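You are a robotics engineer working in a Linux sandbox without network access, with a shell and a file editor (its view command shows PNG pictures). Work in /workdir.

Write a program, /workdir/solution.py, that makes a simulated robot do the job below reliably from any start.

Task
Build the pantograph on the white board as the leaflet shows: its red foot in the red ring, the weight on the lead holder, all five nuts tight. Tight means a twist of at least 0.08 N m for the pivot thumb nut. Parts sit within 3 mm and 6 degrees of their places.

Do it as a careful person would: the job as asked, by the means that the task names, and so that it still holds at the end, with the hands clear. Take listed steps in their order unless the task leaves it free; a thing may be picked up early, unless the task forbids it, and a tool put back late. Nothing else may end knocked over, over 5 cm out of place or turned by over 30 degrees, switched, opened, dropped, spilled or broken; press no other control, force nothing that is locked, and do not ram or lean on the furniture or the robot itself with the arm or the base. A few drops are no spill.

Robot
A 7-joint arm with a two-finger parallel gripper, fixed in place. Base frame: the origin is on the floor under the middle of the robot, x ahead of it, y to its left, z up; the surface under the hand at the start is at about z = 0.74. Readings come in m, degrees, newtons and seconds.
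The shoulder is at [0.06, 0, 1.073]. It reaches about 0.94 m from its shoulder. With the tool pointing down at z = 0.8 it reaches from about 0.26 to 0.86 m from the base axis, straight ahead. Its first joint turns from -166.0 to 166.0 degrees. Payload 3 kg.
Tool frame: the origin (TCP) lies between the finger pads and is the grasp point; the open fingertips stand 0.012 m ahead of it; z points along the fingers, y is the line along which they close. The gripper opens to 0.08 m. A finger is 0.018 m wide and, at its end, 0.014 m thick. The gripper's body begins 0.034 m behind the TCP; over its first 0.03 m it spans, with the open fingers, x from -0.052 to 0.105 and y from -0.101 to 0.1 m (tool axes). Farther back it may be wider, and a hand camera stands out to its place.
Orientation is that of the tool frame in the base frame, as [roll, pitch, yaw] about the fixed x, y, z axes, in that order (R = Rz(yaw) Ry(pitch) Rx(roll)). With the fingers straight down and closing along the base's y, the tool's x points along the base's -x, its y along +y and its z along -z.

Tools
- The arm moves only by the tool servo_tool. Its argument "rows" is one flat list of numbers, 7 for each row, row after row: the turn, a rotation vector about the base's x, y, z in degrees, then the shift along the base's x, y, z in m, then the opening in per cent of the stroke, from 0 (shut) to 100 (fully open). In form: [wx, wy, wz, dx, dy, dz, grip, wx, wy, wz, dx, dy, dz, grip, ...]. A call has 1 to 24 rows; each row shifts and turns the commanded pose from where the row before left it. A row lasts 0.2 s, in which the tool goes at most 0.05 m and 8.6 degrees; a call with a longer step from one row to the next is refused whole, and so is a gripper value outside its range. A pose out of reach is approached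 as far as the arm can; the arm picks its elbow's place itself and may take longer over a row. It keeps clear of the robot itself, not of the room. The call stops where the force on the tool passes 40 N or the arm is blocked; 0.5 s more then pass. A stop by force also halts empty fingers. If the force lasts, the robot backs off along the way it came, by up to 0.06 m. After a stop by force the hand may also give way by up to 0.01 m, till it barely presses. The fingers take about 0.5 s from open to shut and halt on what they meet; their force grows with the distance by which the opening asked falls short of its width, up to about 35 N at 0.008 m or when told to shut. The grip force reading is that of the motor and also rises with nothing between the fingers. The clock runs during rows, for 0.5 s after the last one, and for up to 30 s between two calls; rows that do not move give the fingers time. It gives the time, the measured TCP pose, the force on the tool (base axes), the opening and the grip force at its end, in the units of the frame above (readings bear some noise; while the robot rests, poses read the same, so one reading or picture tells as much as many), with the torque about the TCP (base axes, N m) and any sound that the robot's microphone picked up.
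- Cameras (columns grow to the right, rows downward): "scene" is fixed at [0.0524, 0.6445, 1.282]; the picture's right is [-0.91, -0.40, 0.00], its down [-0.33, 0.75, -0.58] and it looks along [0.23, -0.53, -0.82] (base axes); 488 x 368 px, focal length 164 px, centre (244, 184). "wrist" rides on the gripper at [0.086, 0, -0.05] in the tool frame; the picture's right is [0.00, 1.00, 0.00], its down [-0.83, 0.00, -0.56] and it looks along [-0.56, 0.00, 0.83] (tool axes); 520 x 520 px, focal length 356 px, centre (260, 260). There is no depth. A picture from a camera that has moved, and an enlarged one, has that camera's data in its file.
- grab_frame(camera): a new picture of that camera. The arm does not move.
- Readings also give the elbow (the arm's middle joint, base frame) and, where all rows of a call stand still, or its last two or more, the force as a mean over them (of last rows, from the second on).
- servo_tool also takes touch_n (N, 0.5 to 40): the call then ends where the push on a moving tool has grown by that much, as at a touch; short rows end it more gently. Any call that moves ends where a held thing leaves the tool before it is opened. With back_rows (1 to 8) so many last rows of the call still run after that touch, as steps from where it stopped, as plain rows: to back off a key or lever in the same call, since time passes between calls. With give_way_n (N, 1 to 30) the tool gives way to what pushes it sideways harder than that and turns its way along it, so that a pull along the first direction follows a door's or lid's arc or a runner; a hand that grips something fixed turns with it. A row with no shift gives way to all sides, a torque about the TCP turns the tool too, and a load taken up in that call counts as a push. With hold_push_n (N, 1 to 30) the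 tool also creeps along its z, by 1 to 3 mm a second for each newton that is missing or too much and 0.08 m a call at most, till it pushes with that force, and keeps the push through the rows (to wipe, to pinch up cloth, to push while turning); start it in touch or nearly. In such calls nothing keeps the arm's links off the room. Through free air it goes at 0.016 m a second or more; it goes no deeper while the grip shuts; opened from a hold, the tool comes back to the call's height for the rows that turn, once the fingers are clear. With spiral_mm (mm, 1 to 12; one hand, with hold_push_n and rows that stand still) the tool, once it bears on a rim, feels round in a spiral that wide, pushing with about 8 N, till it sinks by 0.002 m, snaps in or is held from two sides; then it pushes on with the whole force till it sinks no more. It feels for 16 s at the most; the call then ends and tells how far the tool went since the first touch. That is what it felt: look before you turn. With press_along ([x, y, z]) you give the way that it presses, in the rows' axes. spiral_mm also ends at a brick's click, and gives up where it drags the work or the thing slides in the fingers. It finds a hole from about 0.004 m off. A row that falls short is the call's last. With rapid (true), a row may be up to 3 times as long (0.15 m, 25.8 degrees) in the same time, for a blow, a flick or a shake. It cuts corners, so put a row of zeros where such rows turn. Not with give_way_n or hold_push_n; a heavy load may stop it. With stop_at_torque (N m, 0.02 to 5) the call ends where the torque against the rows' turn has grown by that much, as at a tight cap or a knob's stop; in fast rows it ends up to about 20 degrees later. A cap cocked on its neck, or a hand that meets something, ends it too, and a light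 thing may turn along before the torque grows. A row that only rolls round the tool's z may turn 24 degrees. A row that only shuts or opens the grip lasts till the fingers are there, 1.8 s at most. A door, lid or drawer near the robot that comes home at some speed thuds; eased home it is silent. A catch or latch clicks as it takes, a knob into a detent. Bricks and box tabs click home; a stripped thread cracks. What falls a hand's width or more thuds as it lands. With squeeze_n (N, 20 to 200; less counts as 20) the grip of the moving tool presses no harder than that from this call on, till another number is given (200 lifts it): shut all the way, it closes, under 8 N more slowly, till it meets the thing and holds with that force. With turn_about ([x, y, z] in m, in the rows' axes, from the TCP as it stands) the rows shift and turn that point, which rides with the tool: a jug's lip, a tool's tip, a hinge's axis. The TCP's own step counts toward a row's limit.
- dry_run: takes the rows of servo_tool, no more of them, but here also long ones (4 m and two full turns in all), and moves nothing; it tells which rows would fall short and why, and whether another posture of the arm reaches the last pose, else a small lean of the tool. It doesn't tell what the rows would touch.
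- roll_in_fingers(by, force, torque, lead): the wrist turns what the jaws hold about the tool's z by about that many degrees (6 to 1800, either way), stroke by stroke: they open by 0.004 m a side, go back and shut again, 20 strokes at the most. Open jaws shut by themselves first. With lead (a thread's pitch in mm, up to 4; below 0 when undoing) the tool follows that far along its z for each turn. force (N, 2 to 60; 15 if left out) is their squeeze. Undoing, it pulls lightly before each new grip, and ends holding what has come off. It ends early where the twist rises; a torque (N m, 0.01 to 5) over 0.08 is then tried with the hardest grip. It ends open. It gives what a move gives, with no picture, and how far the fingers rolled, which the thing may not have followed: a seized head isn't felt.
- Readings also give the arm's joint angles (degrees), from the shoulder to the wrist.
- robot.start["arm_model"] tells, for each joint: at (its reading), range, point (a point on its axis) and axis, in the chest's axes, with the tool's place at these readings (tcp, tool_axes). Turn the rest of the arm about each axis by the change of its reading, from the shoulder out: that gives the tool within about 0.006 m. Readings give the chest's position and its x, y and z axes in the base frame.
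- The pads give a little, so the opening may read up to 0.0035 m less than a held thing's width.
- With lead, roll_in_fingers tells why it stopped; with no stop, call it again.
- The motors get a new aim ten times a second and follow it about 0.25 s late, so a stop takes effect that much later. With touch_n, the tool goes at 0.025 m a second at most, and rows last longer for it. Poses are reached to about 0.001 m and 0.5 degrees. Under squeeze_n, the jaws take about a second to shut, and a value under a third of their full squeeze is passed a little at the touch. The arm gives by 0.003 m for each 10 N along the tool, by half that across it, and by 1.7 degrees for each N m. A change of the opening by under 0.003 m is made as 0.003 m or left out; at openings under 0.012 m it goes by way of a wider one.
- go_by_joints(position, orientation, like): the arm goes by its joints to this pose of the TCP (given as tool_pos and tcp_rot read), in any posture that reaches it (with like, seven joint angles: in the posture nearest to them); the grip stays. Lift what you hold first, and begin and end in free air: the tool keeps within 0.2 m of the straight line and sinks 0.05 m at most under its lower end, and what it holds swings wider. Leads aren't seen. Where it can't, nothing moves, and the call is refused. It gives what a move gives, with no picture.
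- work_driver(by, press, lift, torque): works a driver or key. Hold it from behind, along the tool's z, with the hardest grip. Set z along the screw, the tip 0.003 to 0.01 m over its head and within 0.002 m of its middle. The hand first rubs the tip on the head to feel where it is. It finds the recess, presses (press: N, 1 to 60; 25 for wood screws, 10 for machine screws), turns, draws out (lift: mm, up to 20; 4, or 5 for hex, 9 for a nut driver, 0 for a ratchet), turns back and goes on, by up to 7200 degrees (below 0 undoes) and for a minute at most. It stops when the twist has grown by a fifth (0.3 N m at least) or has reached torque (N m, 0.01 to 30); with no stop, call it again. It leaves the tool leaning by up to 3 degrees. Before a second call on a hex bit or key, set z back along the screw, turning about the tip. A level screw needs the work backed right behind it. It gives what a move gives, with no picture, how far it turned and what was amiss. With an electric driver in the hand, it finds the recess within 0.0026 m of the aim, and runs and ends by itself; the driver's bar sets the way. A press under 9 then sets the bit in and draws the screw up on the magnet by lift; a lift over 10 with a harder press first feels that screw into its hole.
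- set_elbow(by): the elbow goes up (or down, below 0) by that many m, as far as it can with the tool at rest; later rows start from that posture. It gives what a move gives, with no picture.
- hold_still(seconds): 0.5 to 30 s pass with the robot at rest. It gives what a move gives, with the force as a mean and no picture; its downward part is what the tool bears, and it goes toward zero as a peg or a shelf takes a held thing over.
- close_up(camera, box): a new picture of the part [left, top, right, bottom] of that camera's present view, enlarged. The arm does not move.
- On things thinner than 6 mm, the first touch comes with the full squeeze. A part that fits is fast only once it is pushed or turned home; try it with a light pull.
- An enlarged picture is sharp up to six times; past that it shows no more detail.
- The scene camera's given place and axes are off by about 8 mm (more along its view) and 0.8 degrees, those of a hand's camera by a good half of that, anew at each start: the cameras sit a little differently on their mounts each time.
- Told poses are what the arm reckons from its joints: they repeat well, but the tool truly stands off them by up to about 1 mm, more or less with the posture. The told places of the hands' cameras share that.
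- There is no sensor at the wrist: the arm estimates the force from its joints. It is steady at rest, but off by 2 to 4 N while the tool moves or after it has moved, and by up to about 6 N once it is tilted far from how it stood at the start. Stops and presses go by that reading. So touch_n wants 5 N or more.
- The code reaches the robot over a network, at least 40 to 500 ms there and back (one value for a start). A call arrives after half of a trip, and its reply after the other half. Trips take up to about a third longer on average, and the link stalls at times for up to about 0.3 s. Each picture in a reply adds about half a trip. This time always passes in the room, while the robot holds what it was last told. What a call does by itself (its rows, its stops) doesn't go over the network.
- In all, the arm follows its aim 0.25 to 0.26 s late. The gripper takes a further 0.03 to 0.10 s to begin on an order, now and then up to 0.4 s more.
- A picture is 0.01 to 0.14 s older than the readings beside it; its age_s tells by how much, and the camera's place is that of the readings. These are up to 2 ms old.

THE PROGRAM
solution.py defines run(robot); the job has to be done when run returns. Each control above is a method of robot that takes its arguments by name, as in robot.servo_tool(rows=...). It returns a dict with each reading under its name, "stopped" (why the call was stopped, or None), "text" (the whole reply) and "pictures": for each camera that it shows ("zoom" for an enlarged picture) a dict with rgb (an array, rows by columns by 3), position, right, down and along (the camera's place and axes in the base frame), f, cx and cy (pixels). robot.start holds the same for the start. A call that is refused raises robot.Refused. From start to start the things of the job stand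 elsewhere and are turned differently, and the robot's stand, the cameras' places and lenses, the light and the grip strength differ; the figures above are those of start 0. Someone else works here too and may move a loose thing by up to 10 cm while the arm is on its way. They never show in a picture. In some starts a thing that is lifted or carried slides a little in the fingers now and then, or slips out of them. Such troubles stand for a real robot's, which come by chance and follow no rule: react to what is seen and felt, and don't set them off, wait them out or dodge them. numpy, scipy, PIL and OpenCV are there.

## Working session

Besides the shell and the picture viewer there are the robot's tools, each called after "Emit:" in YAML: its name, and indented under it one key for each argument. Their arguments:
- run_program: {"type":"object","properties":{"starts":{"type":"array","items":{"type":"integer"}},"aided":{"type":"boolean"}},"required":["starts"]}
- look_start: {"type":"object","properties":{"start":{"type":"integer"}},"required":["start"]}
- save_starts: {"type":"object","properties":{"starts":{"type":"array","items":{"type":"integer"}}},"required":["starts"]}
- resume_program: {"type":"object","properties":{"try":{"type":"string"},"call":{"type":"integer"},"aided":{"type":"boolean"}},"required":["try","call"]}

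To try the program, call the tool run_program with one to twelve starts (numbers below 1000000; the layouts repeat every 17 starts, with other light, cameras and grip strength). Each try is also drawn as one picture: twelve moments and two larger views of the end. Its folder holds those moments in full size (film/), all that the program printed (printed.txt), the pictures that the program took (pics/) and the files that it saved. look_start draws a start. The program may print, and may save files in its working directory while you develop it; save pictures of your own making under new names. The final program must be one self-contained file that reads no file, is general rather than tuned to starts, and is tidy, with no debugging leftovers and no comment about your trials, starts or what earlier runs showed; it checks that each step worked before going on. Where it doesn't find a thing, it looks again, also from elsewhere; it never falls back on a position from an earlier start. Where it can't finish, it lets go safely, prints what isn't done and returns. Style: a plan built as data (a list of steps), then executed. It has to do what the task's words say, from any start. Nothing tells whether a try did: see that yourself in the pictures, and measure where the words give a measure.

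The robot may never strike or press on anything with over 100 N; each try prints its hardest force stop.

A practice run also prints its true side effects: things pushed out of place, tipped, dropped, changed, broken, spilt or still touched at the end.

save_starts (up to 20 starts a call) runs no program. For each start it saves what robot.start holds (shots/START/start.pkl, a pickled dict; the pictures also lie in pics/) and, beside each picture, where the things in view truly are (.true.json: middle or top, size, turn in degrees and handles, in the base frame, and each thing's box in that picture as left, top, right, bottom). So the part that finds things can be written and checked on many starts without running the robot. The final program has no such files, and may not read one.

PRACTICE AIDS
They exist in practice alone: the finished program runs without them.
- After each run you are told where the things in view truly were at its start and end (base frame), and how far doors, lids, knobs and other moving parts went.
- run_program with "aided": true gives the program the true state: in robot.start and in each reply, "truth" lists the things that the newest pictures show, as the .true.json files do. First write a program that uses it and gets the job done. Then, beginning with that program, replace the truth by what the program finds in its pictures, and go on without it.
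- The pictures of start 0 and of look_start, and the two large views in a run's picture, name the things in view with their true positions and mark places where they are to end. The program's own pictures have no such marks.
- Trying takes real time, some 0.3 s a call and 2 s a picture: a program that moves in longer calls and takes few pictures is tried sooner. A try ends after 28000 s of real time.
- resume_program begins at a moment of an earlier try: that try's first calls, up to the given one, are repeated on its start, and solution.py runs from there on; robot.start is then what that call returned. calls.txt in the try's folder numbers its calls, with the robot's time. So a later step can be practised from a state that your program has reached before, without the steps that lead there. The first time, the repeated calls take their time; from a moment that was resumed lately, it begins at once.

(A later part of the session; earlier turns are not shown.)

```bash
cd /workdir && cat dev/src/c_board.py dev/src/d_shapes.py
```

```text
# ---------------------------------------------------------------------------------------------
# Finding the board and calibrating the camera on its printed outline
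# ---------------------------------------------------------------------------------------------

# Where the camera looks, its heading from straight out, and the hand's lean.
CALIBRATION_VIEWS = [((0, 0), 0, 25), ((110, 0), -85, 20), ((110, 0), 0, 0), ((-110, 0), 0, -10),
                     ((-90, 0), 90, 10), ((0, 0), 175, 25), ((70, 0), 175, 0)]


def outline_samples():
    """Points on the long printed lines, clear of crossings, post and drawing, and their directions."""
    lines = []
    for a, b in ((POST, APEX), (APEX, LEAD), (RING, RIGHT), (RING, LEFT)):
        along = unit(b - a)
        for side in (-1, 1):
            lines.append((a + side * OUTLINE_HALF * np.array([-along[1], along[0]]), along, np.linalg.norm(b - a)))
    points, directions = [], []
    for start, along, length in lines:
        for s in np.arange(0, length, 4.0):
            p = start + s * along
            crossing = any(abs(along @ d) < 0.9 and abs(d[0] * (p - o)[1] - d[1] * (p - o)[0]) < 6
                           for o, d, _ in lines)
            joint = min(np.linalg.norm(p - j) for j in (LEFT, RIGHT, APEX)) < 25
            if not (crossing or joint or np.linalg.norm(p - POST) < 35 or np.linalg.norm(p - RING) < 55):
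                points.append([*p, 0.0])
                directions.append([*along, 0.0])
    return np.array(points), np.array(directions)


def plane_grid(centre, half, z, step):
    xs = np.arange(centre[0] - half[0], centre[0] + half[0], step)
    ys = np.arange(centre[1] - half[1], centre[1] + half[1], step)
    x, y = np.meshgrid(xs, ys)
    return np.stack([x, y, np.broadcast_to(z, x.shape)], -1)


def match_outline(view):
    """The share of the outline that shows at its best place in this view, and that place."""
    red = cv2.GaussianBlur(view.log[..., 0], (0, 0), 0.6)
    ridge = cv2.morphologyEx(red, cv2.MORPH_BLACKHAT, np.ones((7, 7), np.uint8))
    paper = cv2.dilate(cv2.GaussianBlur(view.log, (0, 0), 1.5), np.ones((5, 5), np.uint8))
    white = paper[..., 2].copy() - paper[..., 0] > -0.45
    lines = np.clip((ridge - 0.06) / 0.06, 0, 1) * white
    step, reach = 2.0, 110
    axis = view.camera[:3, 2]
    middle = view.eye - axis * view.eye[2] / axis[2]
    grid = plane_grid(middle, (500, 500), 0.0, step)
    flat = sample(cv2.dilate(lines.astype(np.float32), np.ones((2, 2), np.uint8)), view.project(grid))
    flat = cv2.dilate(flat * view.sees(grid), np.ones((3, 3), np.uint8))
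    flat = cv2.GaussianBlur(flat, (0, 0), 1.0)
    points, directions = outline_samples()
    across = np.cross(UP, directions)
    best = (0.0, np.eye(4))
    for yaw in range(0, 360, 2):
        kernel = np.zeros((2 * reach + 1, 2 * reach + 1), np.float32)
        for offset, weight in ((0, 1.0), (-12, -0.5), (12, -0.5)):
            cells = np.round((points + offset * across) @ turn([0, 0, yaw]).T / step).astype(int) + reach
            np.add.at(kernel, (cells[:, 1], cells[:, 0]), weight / len(points))
        score = cv2.filter2D(flat, -1, kernel, borderType=cv2.BORDER_CONSTANT)
        cell = np.unravel_index(score.argmax(), score.shape)
        if score[cell] > best[0]:
            best = (float(score[cell]), flat_pose(grid[cell], 0.0, yaw))
    return best


def image_normals(view, points, directions):
    pixels = view.project(points)
    along = unit(view.project(points + 0.1 * directions) - pixels)
    return pixels, along, np.stack([-along[:, 1], along[:, 0]], -1)


def peak_offsets(profiles, index):
    """Parabolic refinement of one peak in each row."""
    rows, index = np.arange(len(index)), index.clip(1, profiles.shape[1] - 2)
    before, at, after = (profiles[rows, index + k] for k in (-1, 0, 1))
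    return index + np.clip(0.5 * (before - after) / np.minimum(before - 2 * at + after, -1e-9), -1, 1)


def find_lines(view, points, directions, reach):
    """For each point of the outline: whether a thin dark line is near it, where, and its normal."""
    pixels, along, normals = image_normals(view, points, directions)
    offsets = np.arange(-reach - 4, reach + 4.01, 0.25)
    across = pixels[:, None] + offsets[None, :, None] * normals[:, None]
    red = np.ascontiguousarray(view.log[..., 0])
    profiles = cv2.GaussianBlur(sum(sample(red, across + k * along[:, None]) for k in (-1, 0, 1)) / 3, (0, 1), 2.5)
    before, at, after = profiles[:, :-32], profiles[:, 16:-16], profiles[:, 32:]
    depth = (before + after) / 2 - at
    index = depth.argmax(1)
    found = (np.minimum(before, after) - at)[np.arange(len(index)), index] > 0.05
    offset = offsets[16] + 0.25 * peak_offsets(depth, index)
    return found & view.sees(points, 8) & ~view.behind_blockers(points), pixels + offset[:, None] * normals, normals


def calibrate(arm, views, reaches, height_doubt=0.01, sightings=()):
    """Fits the board's pose and the camera's mounting error to the views. Returns the median miss.

    Sightings are pairs of a close view and the pixel at which it shows the middle of the ring.
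    """
    points, directions = outline_samples()
    first_kit, first_correction = arm.kit, arm.correction
    prior = np.array([30, 30, height_doubt, 10] + ([8] * 3 + [1] * 3 if len(views) > 2 else [0.01] * 6) + [1, 1])

    def place(x):
        arm.kit = first_kit @ flat_pose(x[:2], x[2], x[3])
        arm.correction = first_correction @ pose(x[4:7], turn(x[7:10]))
        for view in views + [view for view, _ in sightings]:
            view.camera = inverse(arm.kit) @ view.told @ arm.correction
            view.tool = inverse(arm.kit) @ view.told @ inverse(arm.mount)

    def misses(x, seen):
        place(x)
        ring_top = np.add(RING_SEAT.middle, [*(RING + x[10:]), 0])
        return np.concatenate([((view.project(points[ok]) - pixels[ok]) * normals[ok]).sum(1)
                               for view, (ok, pixels, normals) in zip(views, seen)] + [x / prior]
                              + [(view.project(ring_top) - pixel) * 356 / view.focal for view, pixel in sightings] * 60)

    x = np.zeros(12)
    for reach in reaches:
        place(x)
        seen = [find_lines(view, points, directions, reach) for view in views]
        fit = least_squares(misses, x, args=(seen,), loss="soft_l1", f_scale=0.4)
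        x = fit.x
    place(x)
    count = sum(np.count_nonzero(ok) for ok, _, _ in seen)
    if count < 0.45 * sum(np.count_nonzero(~view.behind_blockers(points)) for view in views):
        return np.inf
    return float(np.median(np.abs(fit.fun[:count])))


def follow_board(arm, view):
    """Sets the kit's frame anew on the outline in this view, should the board have slid. Tells whether it fits."""
    before = arm.kit
    if calibrate(arm, [view], (5, 3)) < 1.0:
        return True
    arm.kit = arm.kit @ match_outline(view)[1]
    if calibrate(arm, [view], (8, 5, 3)) < 1.0:
        return True
    arm.kit = before
    return False


def find_board(arm):
    """Looks round over the table till the printed outline shows."""
    first = arm.outward(arm.tool[:3, 3])
    arm.grip(80.0)
    for swing in (None, 0, 30, -30, 60, -60, 90, -90):
        if swing is not None:
            heading = float(np.clip(first + swing, -100, 100))
            place = SHOULDER * [1, 1, 0] + 420 * towards(heading) + 370 * UP
            here = arm.aim
            arm.move(pose([*here[:2, 3], max(here[2, 3], 340)], here[:3, :3]), pose(place, hand_rotation(heading, 12)))
        view = arm.photo()
        score, place = match_outline(view)
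        print("outline", swing, round(score, 2), file=_log)  #DBG
        if score > 0.45:
            unknown = arm.kit
            arm.kit = arm.kit @ place
            if calibrate(arm, [view], (8, 5, 3)) < 1.5:
                return
            arm.kit = unknown
    raise Trouble("the drawing board was not found")


def view_board(arm):
    """Calibrates on views of the outline from all round, and returns them."""
    for distance in (230, 270):
        views, mounts = [], []
        for target, heading, lean in CALIBRATION_VIEWS:
            arm.move(arm.looking([*target, 0], distance + 2 * lean, arm.outward([0, 0]) + heading, lean))
            views.append(arm.photo())
            mounts.append(inverse(tool_pose(arm.reply)) @ views[-1].told)
            if len(views) == 1:
                calibrate(arm, views, (10, 5, 3))
        mounts = np.array(mounts)
        arm.mount = pose(mounts[:, :3, 3].mean(0), Rotation.from_matrix(mounts[:, :3, :3]).mean().as_matrix())
        if calibrate(arm, views, (16, 8, 4), 3.0) < 0.6:
            return views
    raise Trouble("the camera could not be calibrated on the board")


def feel_board(arm):
    """Sets the board's height by a light touch of the fingertips."""
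    arm.opening = 30.0
    for spot in ((0, 15), (-120, 60)):
        level = pose([*spot, FINGERTIP], hand_rotation(arm.outward(spot)))
        arm.move(raised(level, 60), raised(level, 25))
        arm.photo()
        arm.move(raised(level, 7), step=5)
        touched = arm.move(raised(level, -7), step=0.7, touch_n=6)
        height = arm.tool[2, 3] - FINGERTIP
        arm.move(raised(level, 60))
        if touched and abs(height) < 6:
            arm.kit = raised(arm.kit, height)
            return
    raise Trouble("the board was not felt where it was seen")


def sight_ring(arm):
    """Sightings of the ring from close above it, with the wrist rolled three ways."""
    arm.opening, sightings = 60.0, []
    for heading in (185, 50, -85):
        arm.move(pose([*RING, 32], hand_rotation(arm.outward(RING) + heading)))
        view = arm.photo([*RING, 4], 16)
        place, fit = locate_near([view], RING_SEAT, flat_pose(RING, 0), (5, 5, 0), [4, 4, 0.01, 0.01, 0.01, 0.01])
        if fit > 0.7:
            sightings.append((view, view.project(apply(place, RING_SEAT.middle))))
    arm.move(raised(arm.aim, 50))
    return sightings


def measure_board(arm):
    """Finds the board, and ties the camera, the fingers and the kit's frame together."""
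    find_board(arm)
    views = view_board(arm)
    feel_board(arm)
    calibrate(arm, views, (8, 4))
    if calibrate(arm, views, (4, 3), sightings=sight_ring(arm)) > 0.8:
        raise Trouble("the camera could not be calibrated on the ring")
    print("touched", 0, arm.kit[:3, 3].round(2), round(bearing(arm.kit[:3, 0]), 2), arm.camera_in_tool[:3, 3].round(2), turn_of(arm.correction[:3, :3]).round(2), file=_log)  #DBG


# ---------------------------------------------------------------------------------------------
# Shapes of the parts
# ---------------------------------------------------------------------------------------------

@dataclass(frozen=True, eq=False)
class Shape:
    """A part in its own frame: z is up from its underside, x runs along a bar from its first hole or stud."""
    name: str
    middle: tuple
    slabs: tuple = ()    # x from, x to, half width, z from, z to
    drums: tuple = ()    # x, radius, z from, z to
    circles: tuple = ()  # x, radius, z, weight
    width: float = 0.0   # between the fingers
    colour: str = ""
    marks: tuple = ()    # x, radius, z and colour of rings that tell its ends apart
    top: float = 0.0     # height of its top face over the floor, as it lies in the kit
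    grip: float = 0.0    # how far ahead of the TCP its middle is held
    most_lean: float = 180.0  # of the hand, while it puts the part on

    def hides(self, eye, points, skin=0.2):
        """Whether the part's own body lies on the line of sight to each point."""
        rays = points - eye + 1e-9
        hidden = np.zeros(len(points), bool)
        for x0, x1, half, z0, z1 in self.slabs:
            a = (np.array([x0, -half, z0]) + skin - eye) / rays
            b = (np.array([x1, half, z1]) - skin - eye) / rays
            enter, leave = np.minimum(a, b).max(1), np.maximum(a, b).min(1)
            hidden |= (enter < leave) & (enter < 1) & (leave > 0)
        for x, radius, z0, z1 in self.drums:
            start = eye[:2] - [x, 0]
            square = (rays[:, :2] ** 2).sum(1)
            nearest = -(rays[:, :2] @ start) / square
            spread = nearest ** 2 - (start @ start - (radius - skin) ** 2) / square
            half = np.sqrt(spread.clip(0))
            a, b = (z0 + skin - eye[2]) / rays[:, 2], (z1 - skin - eye[2]) / rays[:, 2]
            enter, leave = np.maximum(nearest - half, np.minimum(a, b)), np.minimum(nearest + half, np.maximum(a, b))
            hidden |= (enter < leave) & (enter < 1) & (leave > 0)
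        return hidden

    def edges(self, eye):
        """Points, directions and weights of the edges that show from this eye."""
        pieces = []

        def line(a, b, spacing, outward=None):
            a, b = np.array(a, float), np.array(b, float)
            count = int(np.clip(np.linalg.norm(b - a) / spacing, 2, 60))
            points = a + (np.arange(count)[:, None] + 0.5) / count * (b - a)
            points, weight = points[~self.hides(eye, points)], 1.0
            if outward is not None:
                normal = unit(np.cross(b - a, a - eye))
                normal *= np.sign(normal @ outward)
                if (normal * outward).min() < -1e-9:
                    normal, weight = unit(outward), 0.5
                points = points + ROUNDING * (normal - outward)
            pieces.append(np.c_[points, np.tile([*unit(b - a), weight], (len(points), 1))])

        for x0, x1, half, z0, z1 in self.slabs:
            for z, up in ((z0, -1), (z1, 1)):
                for x, side in ((x0, -1), (x1, 1)):
                    line((x0, side * half, z), (x1, side * half, z), 4.0, np.array([0, side, up]))
                    line((x, 1 - half, z), (x, half - 1, z), 2.0, np.array([side, 0, up]))
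        for x, radius, z0, z1 in self.drums:
            distance = np.hypot(eye[0] - x, eye[1])
            if distance > 0.25 * abs(eye[2] - z1) + radius:
                for side in (-1, 1):
                    foot = [x, 0, 0] + radius * towards(
                        bearing(eye[:2] - [x, 0]) + side * np.degrees(np.arccos(radius / distance)))
                    line(foot + z0 * UP, foot + z1 * UP, 1.5)
        for x, radius, z, weight in self.circles:
            angles = np.linspace(0, 2 * np.pi, int(12 + 3 * radius), endpoint=False)
            c, s, one = np.cos(angles), np.sin(angles), np.ones(len(angles))
            circle = np.c_[x + radius * c, radius * s, z * one, -s, c, 0 * one, weight * one]
            pieces.append(circle[~self.hides(eye, circle[:, :3])])
        edges = np.concatenate(pieces)
        return edges[:, :3], edges[:, 3:6], edges[:, 6]

    def boxes(self):
        return np.array([((x0, -half, z0), (x1, half, z1)) for x0, x1, half, z0, z1 in self.slabs]
                        + [((x - r, -r, z0), (x + r, r, z1)) for x, r, z0, z1 in self.drums], float)

    @lru_cache(maxsize=None)
    def hull(self, spacing=4.0):
        """Points all over the part's outside."""
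        points = []
        for x0, x1, half, z0, z1 in self.slabs:
            points.append(box_points((x0, -half, z0), (x1, half, z1), spacing))
        for x, radius, z0, z1 in self.drums:
            points += [ring(x, share * radius, z) for share in (0.4, 1)
                       for z in np.linspace(z0, z1, int((z1 - z0) / spacing) + 2)]
        return np.concatenate(points)


def ring(x, radius, z):
    return np.array([x, 0, z]) + radius * np.array([towards(angle) for angle in range(0, 360, 20)])


def box_points(low, high, spacing):
    axes = [np.linspace(a, b, int(np.ceil(abs(b - a) / spacing)) + 1) for a, b in zip(low, high)]
    points = np.stack(np.meshgrid(*axes), -1).reshape(-1, 3)
    return points[((points == low) | (points == high)).any(1)]


BAR_THICK, ROUNDING, STUD_TOP = 7.0, 1.2, 23.0


def stud_circles(x, base=BAR_THICK, top=STUD_TOP):
    return (x, 3.0, max(base, top - 8), 0.7), (x, 3.0, top - 1.5, 1.0), (x, 1.9, top, 1.0)


def hole_circles(x, radius, top, weight=1.5):
    return (x, radius, top, weight), (x, radius, 0.0, weight)


LONG_PALE = Shape(
    "long pale bar", (120, 0, 3.5), width=22.0, grip=4.0, colour="pale", top=15.0,
    marks=((120, 1.5, 19, "grey"), (240, 1.5, 19, "grey")),
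    slabs=((-11, 251, 11, 0, 7),),
    drums=((120, 3, 7, 21.3), (240, 3, 7, 21.3), (120, 9, -8, 0), (240, 9, -8, 0)),
    circles=hole_circles(0, 3.4, 7) + stud_circles(120) + stud_circles(240))
SHORT_PALE = Shape(
    "short pale bar", (60, 0, 3.5), width=22.0, grip=4.0, colour="pale", top=15.0,
    marks=((0, 8, 7, "red"), (120, 1.5, 19, "grey")),
    slabs=((-11.3, 11.3, 11.3, -0.2, 7.2), (11.3, 131, 11, 0, 7)),
    drums=((0, 3, 7, 21.3), (120, 3, 7, 21.3), (0, 5, -8, 0), (120, 9, -8, 0)),
    circles=stud_circles(0) + stud_circles(120))
LONG_DARK = Shape(
    "long dark bar", (120, 0, 3.5), width=22.0, grip=3.5, colour="dark", top=28.0, marks=((240, 8, 18, "brass"),),
    slabs=((-11, 253, 11, 0, 7),),
    drums=((240, 9.5, -6, 18), (214, 5, -19, 0)),
    circles=hole_circles(0, 3.4, 7) + hole_circles(120, 3.4, 7)
    + ((240, 9.5, 18, 1.0), (240, 6.3, 18, 1.0), (240, 9.5, 7, 1.0)))
SHORT_DARK = Shape(
    "short dark bar", (60, 0, 3.5), width=22.0, grip=3.5, colour="dark", top=19.0,
    slabs=((-11, 131, 11, 0, 7),),
    circles=hole_circles(0, 3.4, 7) + hole_circles(120, 3.4, 7))
WASHER = Shape(
    "washer", (0, 0, 2), width=19.0, grip=7.5, most_lean=35.0, colour="black", top=12.0, drums=((0, 9.5, 0, 4),),
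    circles=((0, 9.5, 0, 1.0), (0, 9.5, 4, 1.0)) + hole_circles(0, 3.3, 4, 0.7))
NUT = Shape(
    "nut", (0, 0, 7), width=24.0, grip=6.5, most_lean=4.0, colour="brass", top=12.0,
    drums=((0, 11.9, 3.7, 11.3), (0, 11.2, 3, 12), (0, 7, 0, 3)),
    circles=((0, 11.3, 12, 1.0), (0, 11.8, 3.5, 1.0), (0, 7, 0, 1.0)) + hole_circles(0, 3.25, 12))
WEIGHT = Shape(
    "weight", (0, 0, 6), width=28.0, grip=7.5, most_lean=45.0, colour="grey", top=12.0, drums=((0, 14, 0, 12),),
    circles=((0, 14, 0, 0.6), (0, 14, 12, 1.0)) + hole_circles(0, 4.35, 12))
HOLDER = Shape(
    "lead holder", (0, 0, 48), width=12.0, grip=6.0, colour="blue", top=48.0,
    drums=((0, 6, 10, 57), (0, 4, 57, 78), (0, 2, 0, 10)),
    circles=((0, 6, 56.5, 1.0), (0, 4, 57.5, 0.5), (0, 4, 73, 1.0), (0, 3.6, 79, 1.0)))
DISCS = (WASHER, NUT, WEIGHT)

# What the parts go onto. Each stands on the board's plane, and its middle is the point to look at.
POST_SEAT = Shape(
    "post", (0, 0, 12), drums=((0, 12, 0, 2), (0, 9, 2, 8), (0, 3, 8, 18.3)),
    circles=((0, 12, 2, 1.0), (0, 9, 8, 1.0)) + stud_circles(0, 8, 20))
RING_SEAT = Shape(
    "ring", (0, 0, 4), drums=((0, 8.5, 0, 4),), circles=((0, 8.5, 0, 0.7), (0, 8.5, 4, 1.0), (0, 5.6, 4, 1.0)))
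BARE_STUD = Shape("stud", (0, 0, 24), drums=((0, 3, 15, 29.3),), circles=stud_circles(0, 15, 31))
WASHER_STUD = Shape(
    "stud with its washer", (0, 0, 24), drums=((0, 9.5, 15, 19), (0, 3, 19, 29.3)),
    circles=((0, 9.5, 19, 0.4), (0, 9.5, 15, 0.4)) + stud_circles(0, 19, 31))
STUD_TIP = Shape("stud in its hole", (0, 0, 28), drums=((0, 3, 26, 29.3),), circles=stud_circles(0, 26, 31))
POST_TIP = Shape("post in its hole", (0, 0, 17), drums=((0, 3, 15, 18.3),), circles=stud_circles(0, 15, 20))
SLEEVE = Shape(
    "sleeve", (0, 0, 35), drums=((0, 9.5, 26, 37),), circles=((0, 9.5, 37, 1.0), (0, 6.3, 37, 1.0), (0, 9.5, 26, 0.7)))
HOLDER_TOP = Shape(
    "lead holder's top", (0, 0, 70), drums=((0, 6, 48, 57), (0, 4, 57, 78)), circles=HOLDER.circles)
```

```bash
cd /workdir && cat dev/src/e_fit.py dev/src/f_spot.py
```

```text
# ---------------------------------------------------------------------------------------------
# Fitting shapes to pictures
# ---------------------------------------------------------------------------------------------

def colour_boost(log):
    """Stresses changes of hue over those of light and shade."""
    grey = log.mean(-1, keepdims=True)
    return ((grey + 2.5 * (log - grey)) / np.sqrt(3)).astype(np.float32)


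def edge_field(image, blur, faint=0.07):
    """The doubled direction of the edge at each pixel; its length nears 1 for any clear edge."""
    smooth = cv2.GaussianBlur(image, (0, 0), blur)
    scale = 2.5 * np.hypot(blur, 1.0) / 8
    gx, gy = scale * cv2.Sobel(smooth, -1, 1, 0), scale * cv2.Sobel(smooth, -1, 0, 1)
    xx, yy, xy = (gx * gx).sum(-1), (gy * gy).sum(-1), (gx * gy).sum(-1)
    return (np.dstack([xx - yy, 2 * xy]) / (xx + yy + faint ** 2)[..., None]).astype(np.float32)


def field_of(view, blur):
    blur = round(float(np.clip(blur, 0.7, 8)) * 2) / 2
    if blur not in view.fields:
        view.fields[blur] = edge_field(colour_boost(view.log), blur)
    return view.fields[blur]


def doubled(normals):
    return np.stack([normals[..., 0] ** 2 - normals[..., 1] ** 2, 2 * normals[..., 0] * normals[..., 1]], -1)


def pixels_per_mm(view, points):
    return view.focal / np.maximum((points - view.eye) @ view.camera[:3, 2], 20.0)


def visible_edges(view, shape, place):
    """The shape's edges that this view shows: points in its own frame, in the kit's, directions and weights."""
    local, directions, weights = shape.edges(apply(inverse(place), view.eye))
    points = apply(place, local)
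    shown = view.sees(points, 3) & ~view.behind_blockers(points)
    return local[shown], points[shown], directions[shown] @ place[:3, :3].T, weights[shown]


def edge_scores(view, shape, place, offsets, tolerance):
    """How well the shape's edges lie on the picture's, from -1 to 1, for each shift of the shape."""
    _, points, directions, weights = visible_edges(view, shape, place)
    if len(points) < 8:
        return np.zeros(len(offsets))
    field = field_of(view, 0.5 * tolerance * np.median(pixels_per_mm(view, points)))
    wanted = doubled(image_normals(view, points, directions)[2]) * weights[:, None]
    return np.einsum("ijk,jk->i", sample(field, view.project(points + offsets[:, None])), wanted) / weights.sum()


def nearest_edges(view, points, directions, reach):
    """The clearest edge within reach of each point: where it is, its normal and how much it counts."""
    pixels, along, normals = image_normals(view, points, directions)
    scale = pixels_per_mm(view, points)
    span = np.maximum(reach * scale, 2.0)
    steps = np.linspace(-1, 1, 33)
    smooth = view.smooth(np.clip(np.median(span) / 8, 0.7, 3.0))
    across = pixels[:, None] + (span[:, None] * steps)[..., None] * normals[:, None]
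    half = np.maximum(span / 8, 1.0)[:, None, None] * normals[:, None]
    side = np.maximum(0.25 * scale, 1.0)[:, None, None] * along[:, None]
    change = sum(sample(smooth, across + half + k * side) - sample(smooth, across - half + k * side) for k in (-1, 0, 1))
    strength = np.linalg.norm(change, axis=-1) / 3
    crest = np.zeros(strength.shape, bool)
    crest[:, 1:-1] = (strength[:, 1:-1] >= strength[:, :-2]) & (strength[:, 1:-1] > strength[:, 2:])
    merit = crest * np.sqrt(strength) * np.exp(-0.8 * steps ** 2)
    index = merit.argmax(1)
    contrast = (crest * strength)[np.arange(len(index)), index]
    offset = span * (peak_offsets(strength, index) / 16 - 1)
    return pixels + offset[:, None] * normals, normals, contrast ** 2 / (contrast ** 2 + 0.04 ** 2)


def moved(place, pivot, x):
    """The pose after a shift and a turn about the pivot, both in the shape's own axes."""
    rotation = turn(x[3:])
    return place @ pose(x[:3] + pivot - rotation @ pivot, rotation)


def refine(views, shape, place, doubt, reaches=(1.6, 1.0, 0.6, 0.4), expected=None):
    """Draws the shape onto the nearest edges. Doubt is how far it may shift and turn from the expected pose."""
    pivot, doubt = np.array(shape.middle, float), np.asarray(doubt, float)
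    expected = place if expected is None else expected
    change = inverse(expected) @ place
    x = np.r_[apply(change, pivot) - pivot, turn_of(change[:3, :3])]
    for reach in reaches:
        place, seen = moved(expected, pivot, x), []
        for view in views:
            local, points, directions, weights = visible_edges(view, shape, place)
            if len(points) >= 8:
                pixels, normals, clear = nearest_edges(view, points, directions, reach)
                scale = pixels_per_mm(view, points)
                seen.append((view, local, pixels, normals / scale[:, None], weights * clear / (0.15 ** 2 + scale ** -2)))
        if not seen:
            break

        def misses(y):
            there = moved(expected, pivot, y)
            return np.concatenate([((v.project(apply(there, p)) - q) * n).sum(1) for v, p, q, n, _ in seen])

        weights = np.concatenate([s[4] for s in seen])
        for _ in range(4):
            miss = misses(x)
            slope = np.stack([(misses(x + 0.01 * e) - miss) / 0.01 for e in np.eye(6)], 1)
            trust = weights / (1 + (miss / (0.35 * reach)) ** 2) ** 2
            x = x - np.linalg.solve(slope.T @ (slope * trust[:, None]) + np.diag(doubt ** -2.0),
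                                    slope.T @ (miss * trust) + x / doubt ** 2)
    return moved(expected, pivot, x)


def agreement(views, shape, place, tolerance=0.3):
    """The share of the shape's edges that have a like edge of the pictures right on them."""
    hits = total = 0.0
    for view in views:
        _, points, directions, weights = visible_edges(view, shape, place)
        if len(points) >= 8:
            scale = pixels_per_mm(view, points)
            found, normals, clear = nearest_edges(view, points, directions, 2 * tolerance)
            miss = np.linalg.norm(found - view.project(points), axis=1) / np.maximum(tolerance * scale, 1.0)
            aligned = (sample(field_of(view, 0.2 * np.median(scale)), found[None])[0] * doubled(normals)).sum(1)
            hits += (weights * clear * np.exp(-0.5 * miss ** 4) * (2.5 * aligned).clip(0, 1)).sum()
            total += weights.sum()
    return hits / max(total, 15.0)


def lattice(extents, step, axes=np.eye(3)):
    """Shifts by whole steps, up to these extents either way along the axes."""
    ticks = [step * np.arange(-(extent // step), extent // step + 1) for extent in extents]
    return np.stack(np.meshgrid(*ticks), -1).reshape(-1, 3) @ axes.T


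def best_shift(views, shape, place, offsets, step):
    scores = sum(edge_scores(view, shape, place, offsets, step) for view in views)
    return scores.max(), shifted(place, offsets[scores.argmax()])


def best_fit(views, shape, coarse, doubt, step, tries, expected=None, judge=agreement):
    """Refines the best few of the scored poses. Returns the one that agrees best with the views, and how well."""
    coarse = sorted(coarse, key=lambda entry: -entry[0])[:tries]
    reaches = [reach for reach in (4.0, 2.5, 1.6, 1.0, 0.6, 0.4) if reach <= 2 * step]
    fits = [refine(views, shape, guess, doubt, reaches, expected) for _, guess in coarse]
    scores = [judge(views, shape, fit) for fit in fits]
    return fits[int(np.argmax(scores))], max(scores)


def locate_near(views, shape, expected, extents, doubt, swings=(0,)):
    """The shape's pose within the extents of the expected one, along the kit's axes, and its agreement."""
    guesses = [posed(shape, apply(expected, shape.middle), turn(swing * UP) @ expected[:3, :3]) for swing in swings]
    coarse = [best_shift(views, shape, guess, lattice(extents, 0.8), 0.8) for guess in guesses]
    return best_fit(views, shape, coarse, doubt, 0.8, 3, expected)


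def locate(views, shape, guesses, across, along, doubt, step=1.0, tries=3, judge=agreement):
    """The pose near one of the guesses, across and along the line of sight, that fits best, and its agreement."""
    outline = apply(guesses[0], shape.hull(20.0))
    views = sorted(views, key=lambda view: -round(view.sees(outline).mean(), 1))

    def sight(place):
        ray = unit(apply(place, shape.middle) - views[0].eye)
        side = unit(np.cross(views[0].camera[:3, 1], ray))
        return np.array([side, np.cross(ray, side), ray]).T

    coarse = []
    for guess in guesses:
        guess = best_shift(views[:1], shape, guess, lattice((across, across, 0), step, sight(guess)), step)[1]
        coarse.append(best_shift(views, shape, guess, lattice((step, 0, along), step, sight(guess)), step))
    return best_fit(views, shape, coarse, doubt, step, tries, judge=judge)


def locate_in_hand(view, shape, hold):
    """The pose of a part that may have slid and tipped between the pads since it sat there so, and its agreement."""
    pads = apply(inverse(hold), (0, 0, shape.grip))

    def tipped(turns):
        return [moved(view.tool @ hold, pads, np.r_[0, 0, 0, turned]) for turned in turns]

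    sideways = (0, 0, 1) if shape.slabs else (4, 0, 0)
    near = locate([view], shape, tipped([(0, 0, 0)]), 2.4, 0, [1.5, 1, 0.5, 0.5, 2, 0.5], 0.8, 1)
    if near[1] > 0.78:
        return near
    offsets = lattice((10, 1, 10), 1.0, view.tool[:3, :3])
    coarse = [best_shift([view], shape, guess, offsets, 1.0) for guess in tipped((0, p, 0) for p in range(-30, 31, 2))]
    coarse += [best_shift([view], shape, guess, lattice((3, 2, 3), 1.0, view.tool[:3, :3]), 1.0)
               for guess in tipped(k * np.array(sideways) + (0, p, 0) for k in (-1, 1) for p in (-2, 0, 2))]
    far = best_fit([view], shape, coarse, [4, 1, 4, 2, 6, 1], 1.0, 6)
    return far if far[1] > near[1] + 0.05 else near


def upright(axis):
    """The least turn that takes the z axis to this axis."""
    hinge = np.cross(UP, axis)
    return turn(angle_between(UP, axis) * (unit(hinge) if np.linalg.norm(hinge) > 1e-6 else np.array([1.0, 0, 0])))


def posed(shape, middle, rotation):
    return pose(np.asarray(middle) - rotation @ np.array(shape.middle, float), rotation)


def all_directions(count):
    z = 1 - 2 * np.arange(count) / (count - 1)
    return [np.sqrt(1 - h * h) * towards(137.508 * k) + h * UP for k, h in enumerate(z)]


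# ---------------------------------------------------------------------------------------------
# Spotting parts in wide views
# ---------------------------------------------------------------------------------------------

SEARCH_LOW, SEARCH_HIGH = np.array([-540.0, -215.0]), np.array([540.0, 230.0])

# Log red over green, green over blue and green, against those of the tray, and their spreads.
COLOURS = {
    "pale": ((0.04, 0.04, -0.1), (0.08, 0.10, 0.7)),
    "dark": ((0.14, -0.06, -0.7), (0.06, 0.08, 0.45)),
    "brass": ((0.08, 0.65, -0.3), (0.15, 0.24, 0.9)),
    "grey": ((-0.11, -0.20, -0.4), (0.055, 0.08, 0.6)),
    "black": ((-0.14, -0.27, -1.4), (0.08, 0.10, 0.4)),
    "blue": ((-0.38, -0.78, -0.9), (0.22, 0.2, 0.7)),
    "red": ((0.8, -0.3, -0.9), (0.3, 0.25, 0.9)),
}


def tones(log):
    return np.stack([log[..., 0] - log[..., 1], log[..., 1] - log[..., 2], log[..., 1]], -1)


def tray_tone(views):
    """The colour of the bare tray, which all other colours are judged against."""
    points = np.concatenate([plane_grid((x, 0), (105, 160), TRAY_Z, 5).reshape(-1, 3) for x in (-320, 320)])
    seen = np.concatenate([tones(sample(v.log, v.project(points)[None])[0])[v.sees(points)] for v in views])
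    return np.array([np.median(seen[:, 0]), np.median(seen[:, 1]), np.percentile(seen[:, 2], 70)])


def likeness(log, colour, tone):
    middle, spread = COLOURS[colour]
    return np.exp(-0.5 * (((tones(log) - tone - middle) / spread) ** 2).sum(-1)).astype(np.float32)


def colour_at(views, points, colour, tone):
    """How like the colour these points are, in the view where they are most like it."""
    values = [likeness(sample(v.log, v.project(points)[None])[0], colour, tone)[v.sees(points) & ~v.behind_blockers(points)]
              for v in views]
    return max([float(v.mean()) for v in values if len(v) >= 3], default=0.0)


def overhead(views, shape, tone, step):
    """The views redrawn from above at the height of the shape's top: grid, likeness of colour and edge field."""
    z = TRAY_Z + shape.top
    coarse = plane_grid((SEARCH_LOW + SEARCH_HIGH) / 2, (SEARCH_HIGH - SEARCH_LOW) / 2, z, 10.0).reshape(-1, 3)
    covered = coarse[np.any([view.inside(view.project(coarse)) for view in views], 0)]
    low, high = covered[:, :2].min(0), covered[:, :2].max(0)
    grid = plane_grid((low + high) / 2, (high - low) / 2 + 10, z, step)
    if shape in DISCS:
        grid[..., 2] = resting_height(shape, grid[..., :2], 25) + shape.hull()[:, 2].max()
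    layers, total = 0.0, 1e-6
    for view in views:
        log = sample(view.log, view.project(grid))
        shown = cv2.erode(view.sees(grid).astype(np.float32), np.ones((5, 5), np.uint8))
        weight = (shown * unit(view.eye - grid)[..., 2] ** 8)[..., None].astype(np.float32)
        layers = layers + weight * np.dstack([likeness(log, shape.colour, tone), edge_field(colour_boost(log), 1.0)])
        total = total + weight
    layers = layers / total
    return grid, layers[..., 0].copy(), layers[..., 1:].copy()


def peaks(score, least, apart, most=12):
    score, found = score.copy(), []
    while len(found) < most and score.max() > least:
        row, column = np.unravel_index(score.argmax(), score.shape)
        found.append((float(score[row, column]), row, column))
        cv2.circle(score, (int(column), int(row)), int(apart), -1.0, -1)
    return found


def spot_round(views, shape, tone):
    """Scores and middles of what looks like this round part, by its colour and its rim."""
    grid, like, field = overhead(views, shape, tone, 1.0)
    radius = shape.width / 2
    x, y = np.meshgrid(*[np.arange(-24.0, 25.0)] * 2)
    distance = np.hypot(x, y) + 1e-6

    def mean_over(image, mask, weights=1.0):
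        kernel = (mask * weights / mask.sum()).astype(np.float32)
        return cv2.filter2D(image, -1, kernel, borderType=cv2.BORDER_CONSTANT)

    score = (mean_over(like, (distance < radius - 1) & (distance > 0.4 * radius))
             - mean_over(like, (distance > radius + 5) & (distance < radius + 9)))
    if shape is not HOLDER:
        wanted = doubled(np.dstack([x, y]) / distance[..., None])
        score += sum(mean_over(field[..., k], np.abs(distance - radius) < 0.8, wanted[..., k]) for k in (0, 1))
    return [(value, grid[row, column], 0.0) for value, row, column in peaks(score, 0.3, 1.5 * radius + 4)]


def on_kerb(grid, yaw):
    """Where a strip of this bearing would be a margin of the tray or an edge of the board."""
    x, y = np.abs(grid[..., 0]), np.abs(grid[..., 1])
    lengthwise, crosswise = (abs(wrap(2 * (yaw - angle))) < 7 for angle in (0, 90))
    return (lengthwise & (y > BOARD_HALF[1] - 9)) | (crosswise & ((abs(x - BOARD_HALF[0]) < 10) | (x > TRAY_HALF[0] - 10)))


def spot_bar(views, shape, tone, step=1.5):
    """Scores, middles and bearings of what looks like this bar, flat or on edge, by its four edges and its colour."""
    grid, like, field = overhead(views, shape, tone, step)
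    length = (shape.slabs[-1][1] - shape.slabs[0][0]) / step
    rows, columns = like.shape
    size = int(np.hypot(rows, columns))
    best, yaws = np.zeros(like.shape, np.float32), np.zeros(like.shape)
    for yaw in np.arange(0, 180, 180 / length * 1.5):
        warp = cv2.getRotationMatrix2D((columns / 2, rows / 2), yaw, 1.0)
        warp[:, 2] += ((size - columns) / 2, (size - rows) / 2)
        across = cv2.warpAffine(field @ doubled(towards(yaw)).astype(np.float32), warp, (size, size))
        along = cv2.blur(-across, (int(length), 1))
        colour = cv2.blur(cv2.warpAffine(like, warp, (size, size)), (int(length), 1))
        score = 0.0
        for width, weight in ((shape.width, 1.0), (15.0, 0.85), (9.0, 0.85)):
            half = width / 2 / step
            sides = [np.roll(along, round(k * half), 0) for k in (-1, 1)]
            ends = sum(np.roll(cv2.blur(across, (3, int(2 * half))), round(k * length / 2), 1) for k in (-1, 1))
            inner = np.minimum(2 * cv2.blur(colour, (1, int(1.5 * half))), 1)
            score = np.maximum(score, weight * inner * (0.4 * sum(sides) + 0.5 * np.minimum(*sides) + 0.3 * ends))
        score = cv2.warpAffine(score, warp, (columns, rows), flags=cv2.WARP_INVERSE_MAP | cv2.INTER_LINEAR)
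        score[on_kerb(grid, yaw)] *= 0.5
        yaws[score > best] = yaw
        best = np.maximum(best, score)
    return [(value, grid[row, column], yaws[row, column]) for value, row, column in peaks(best, 0.35, 20, 5)]
```

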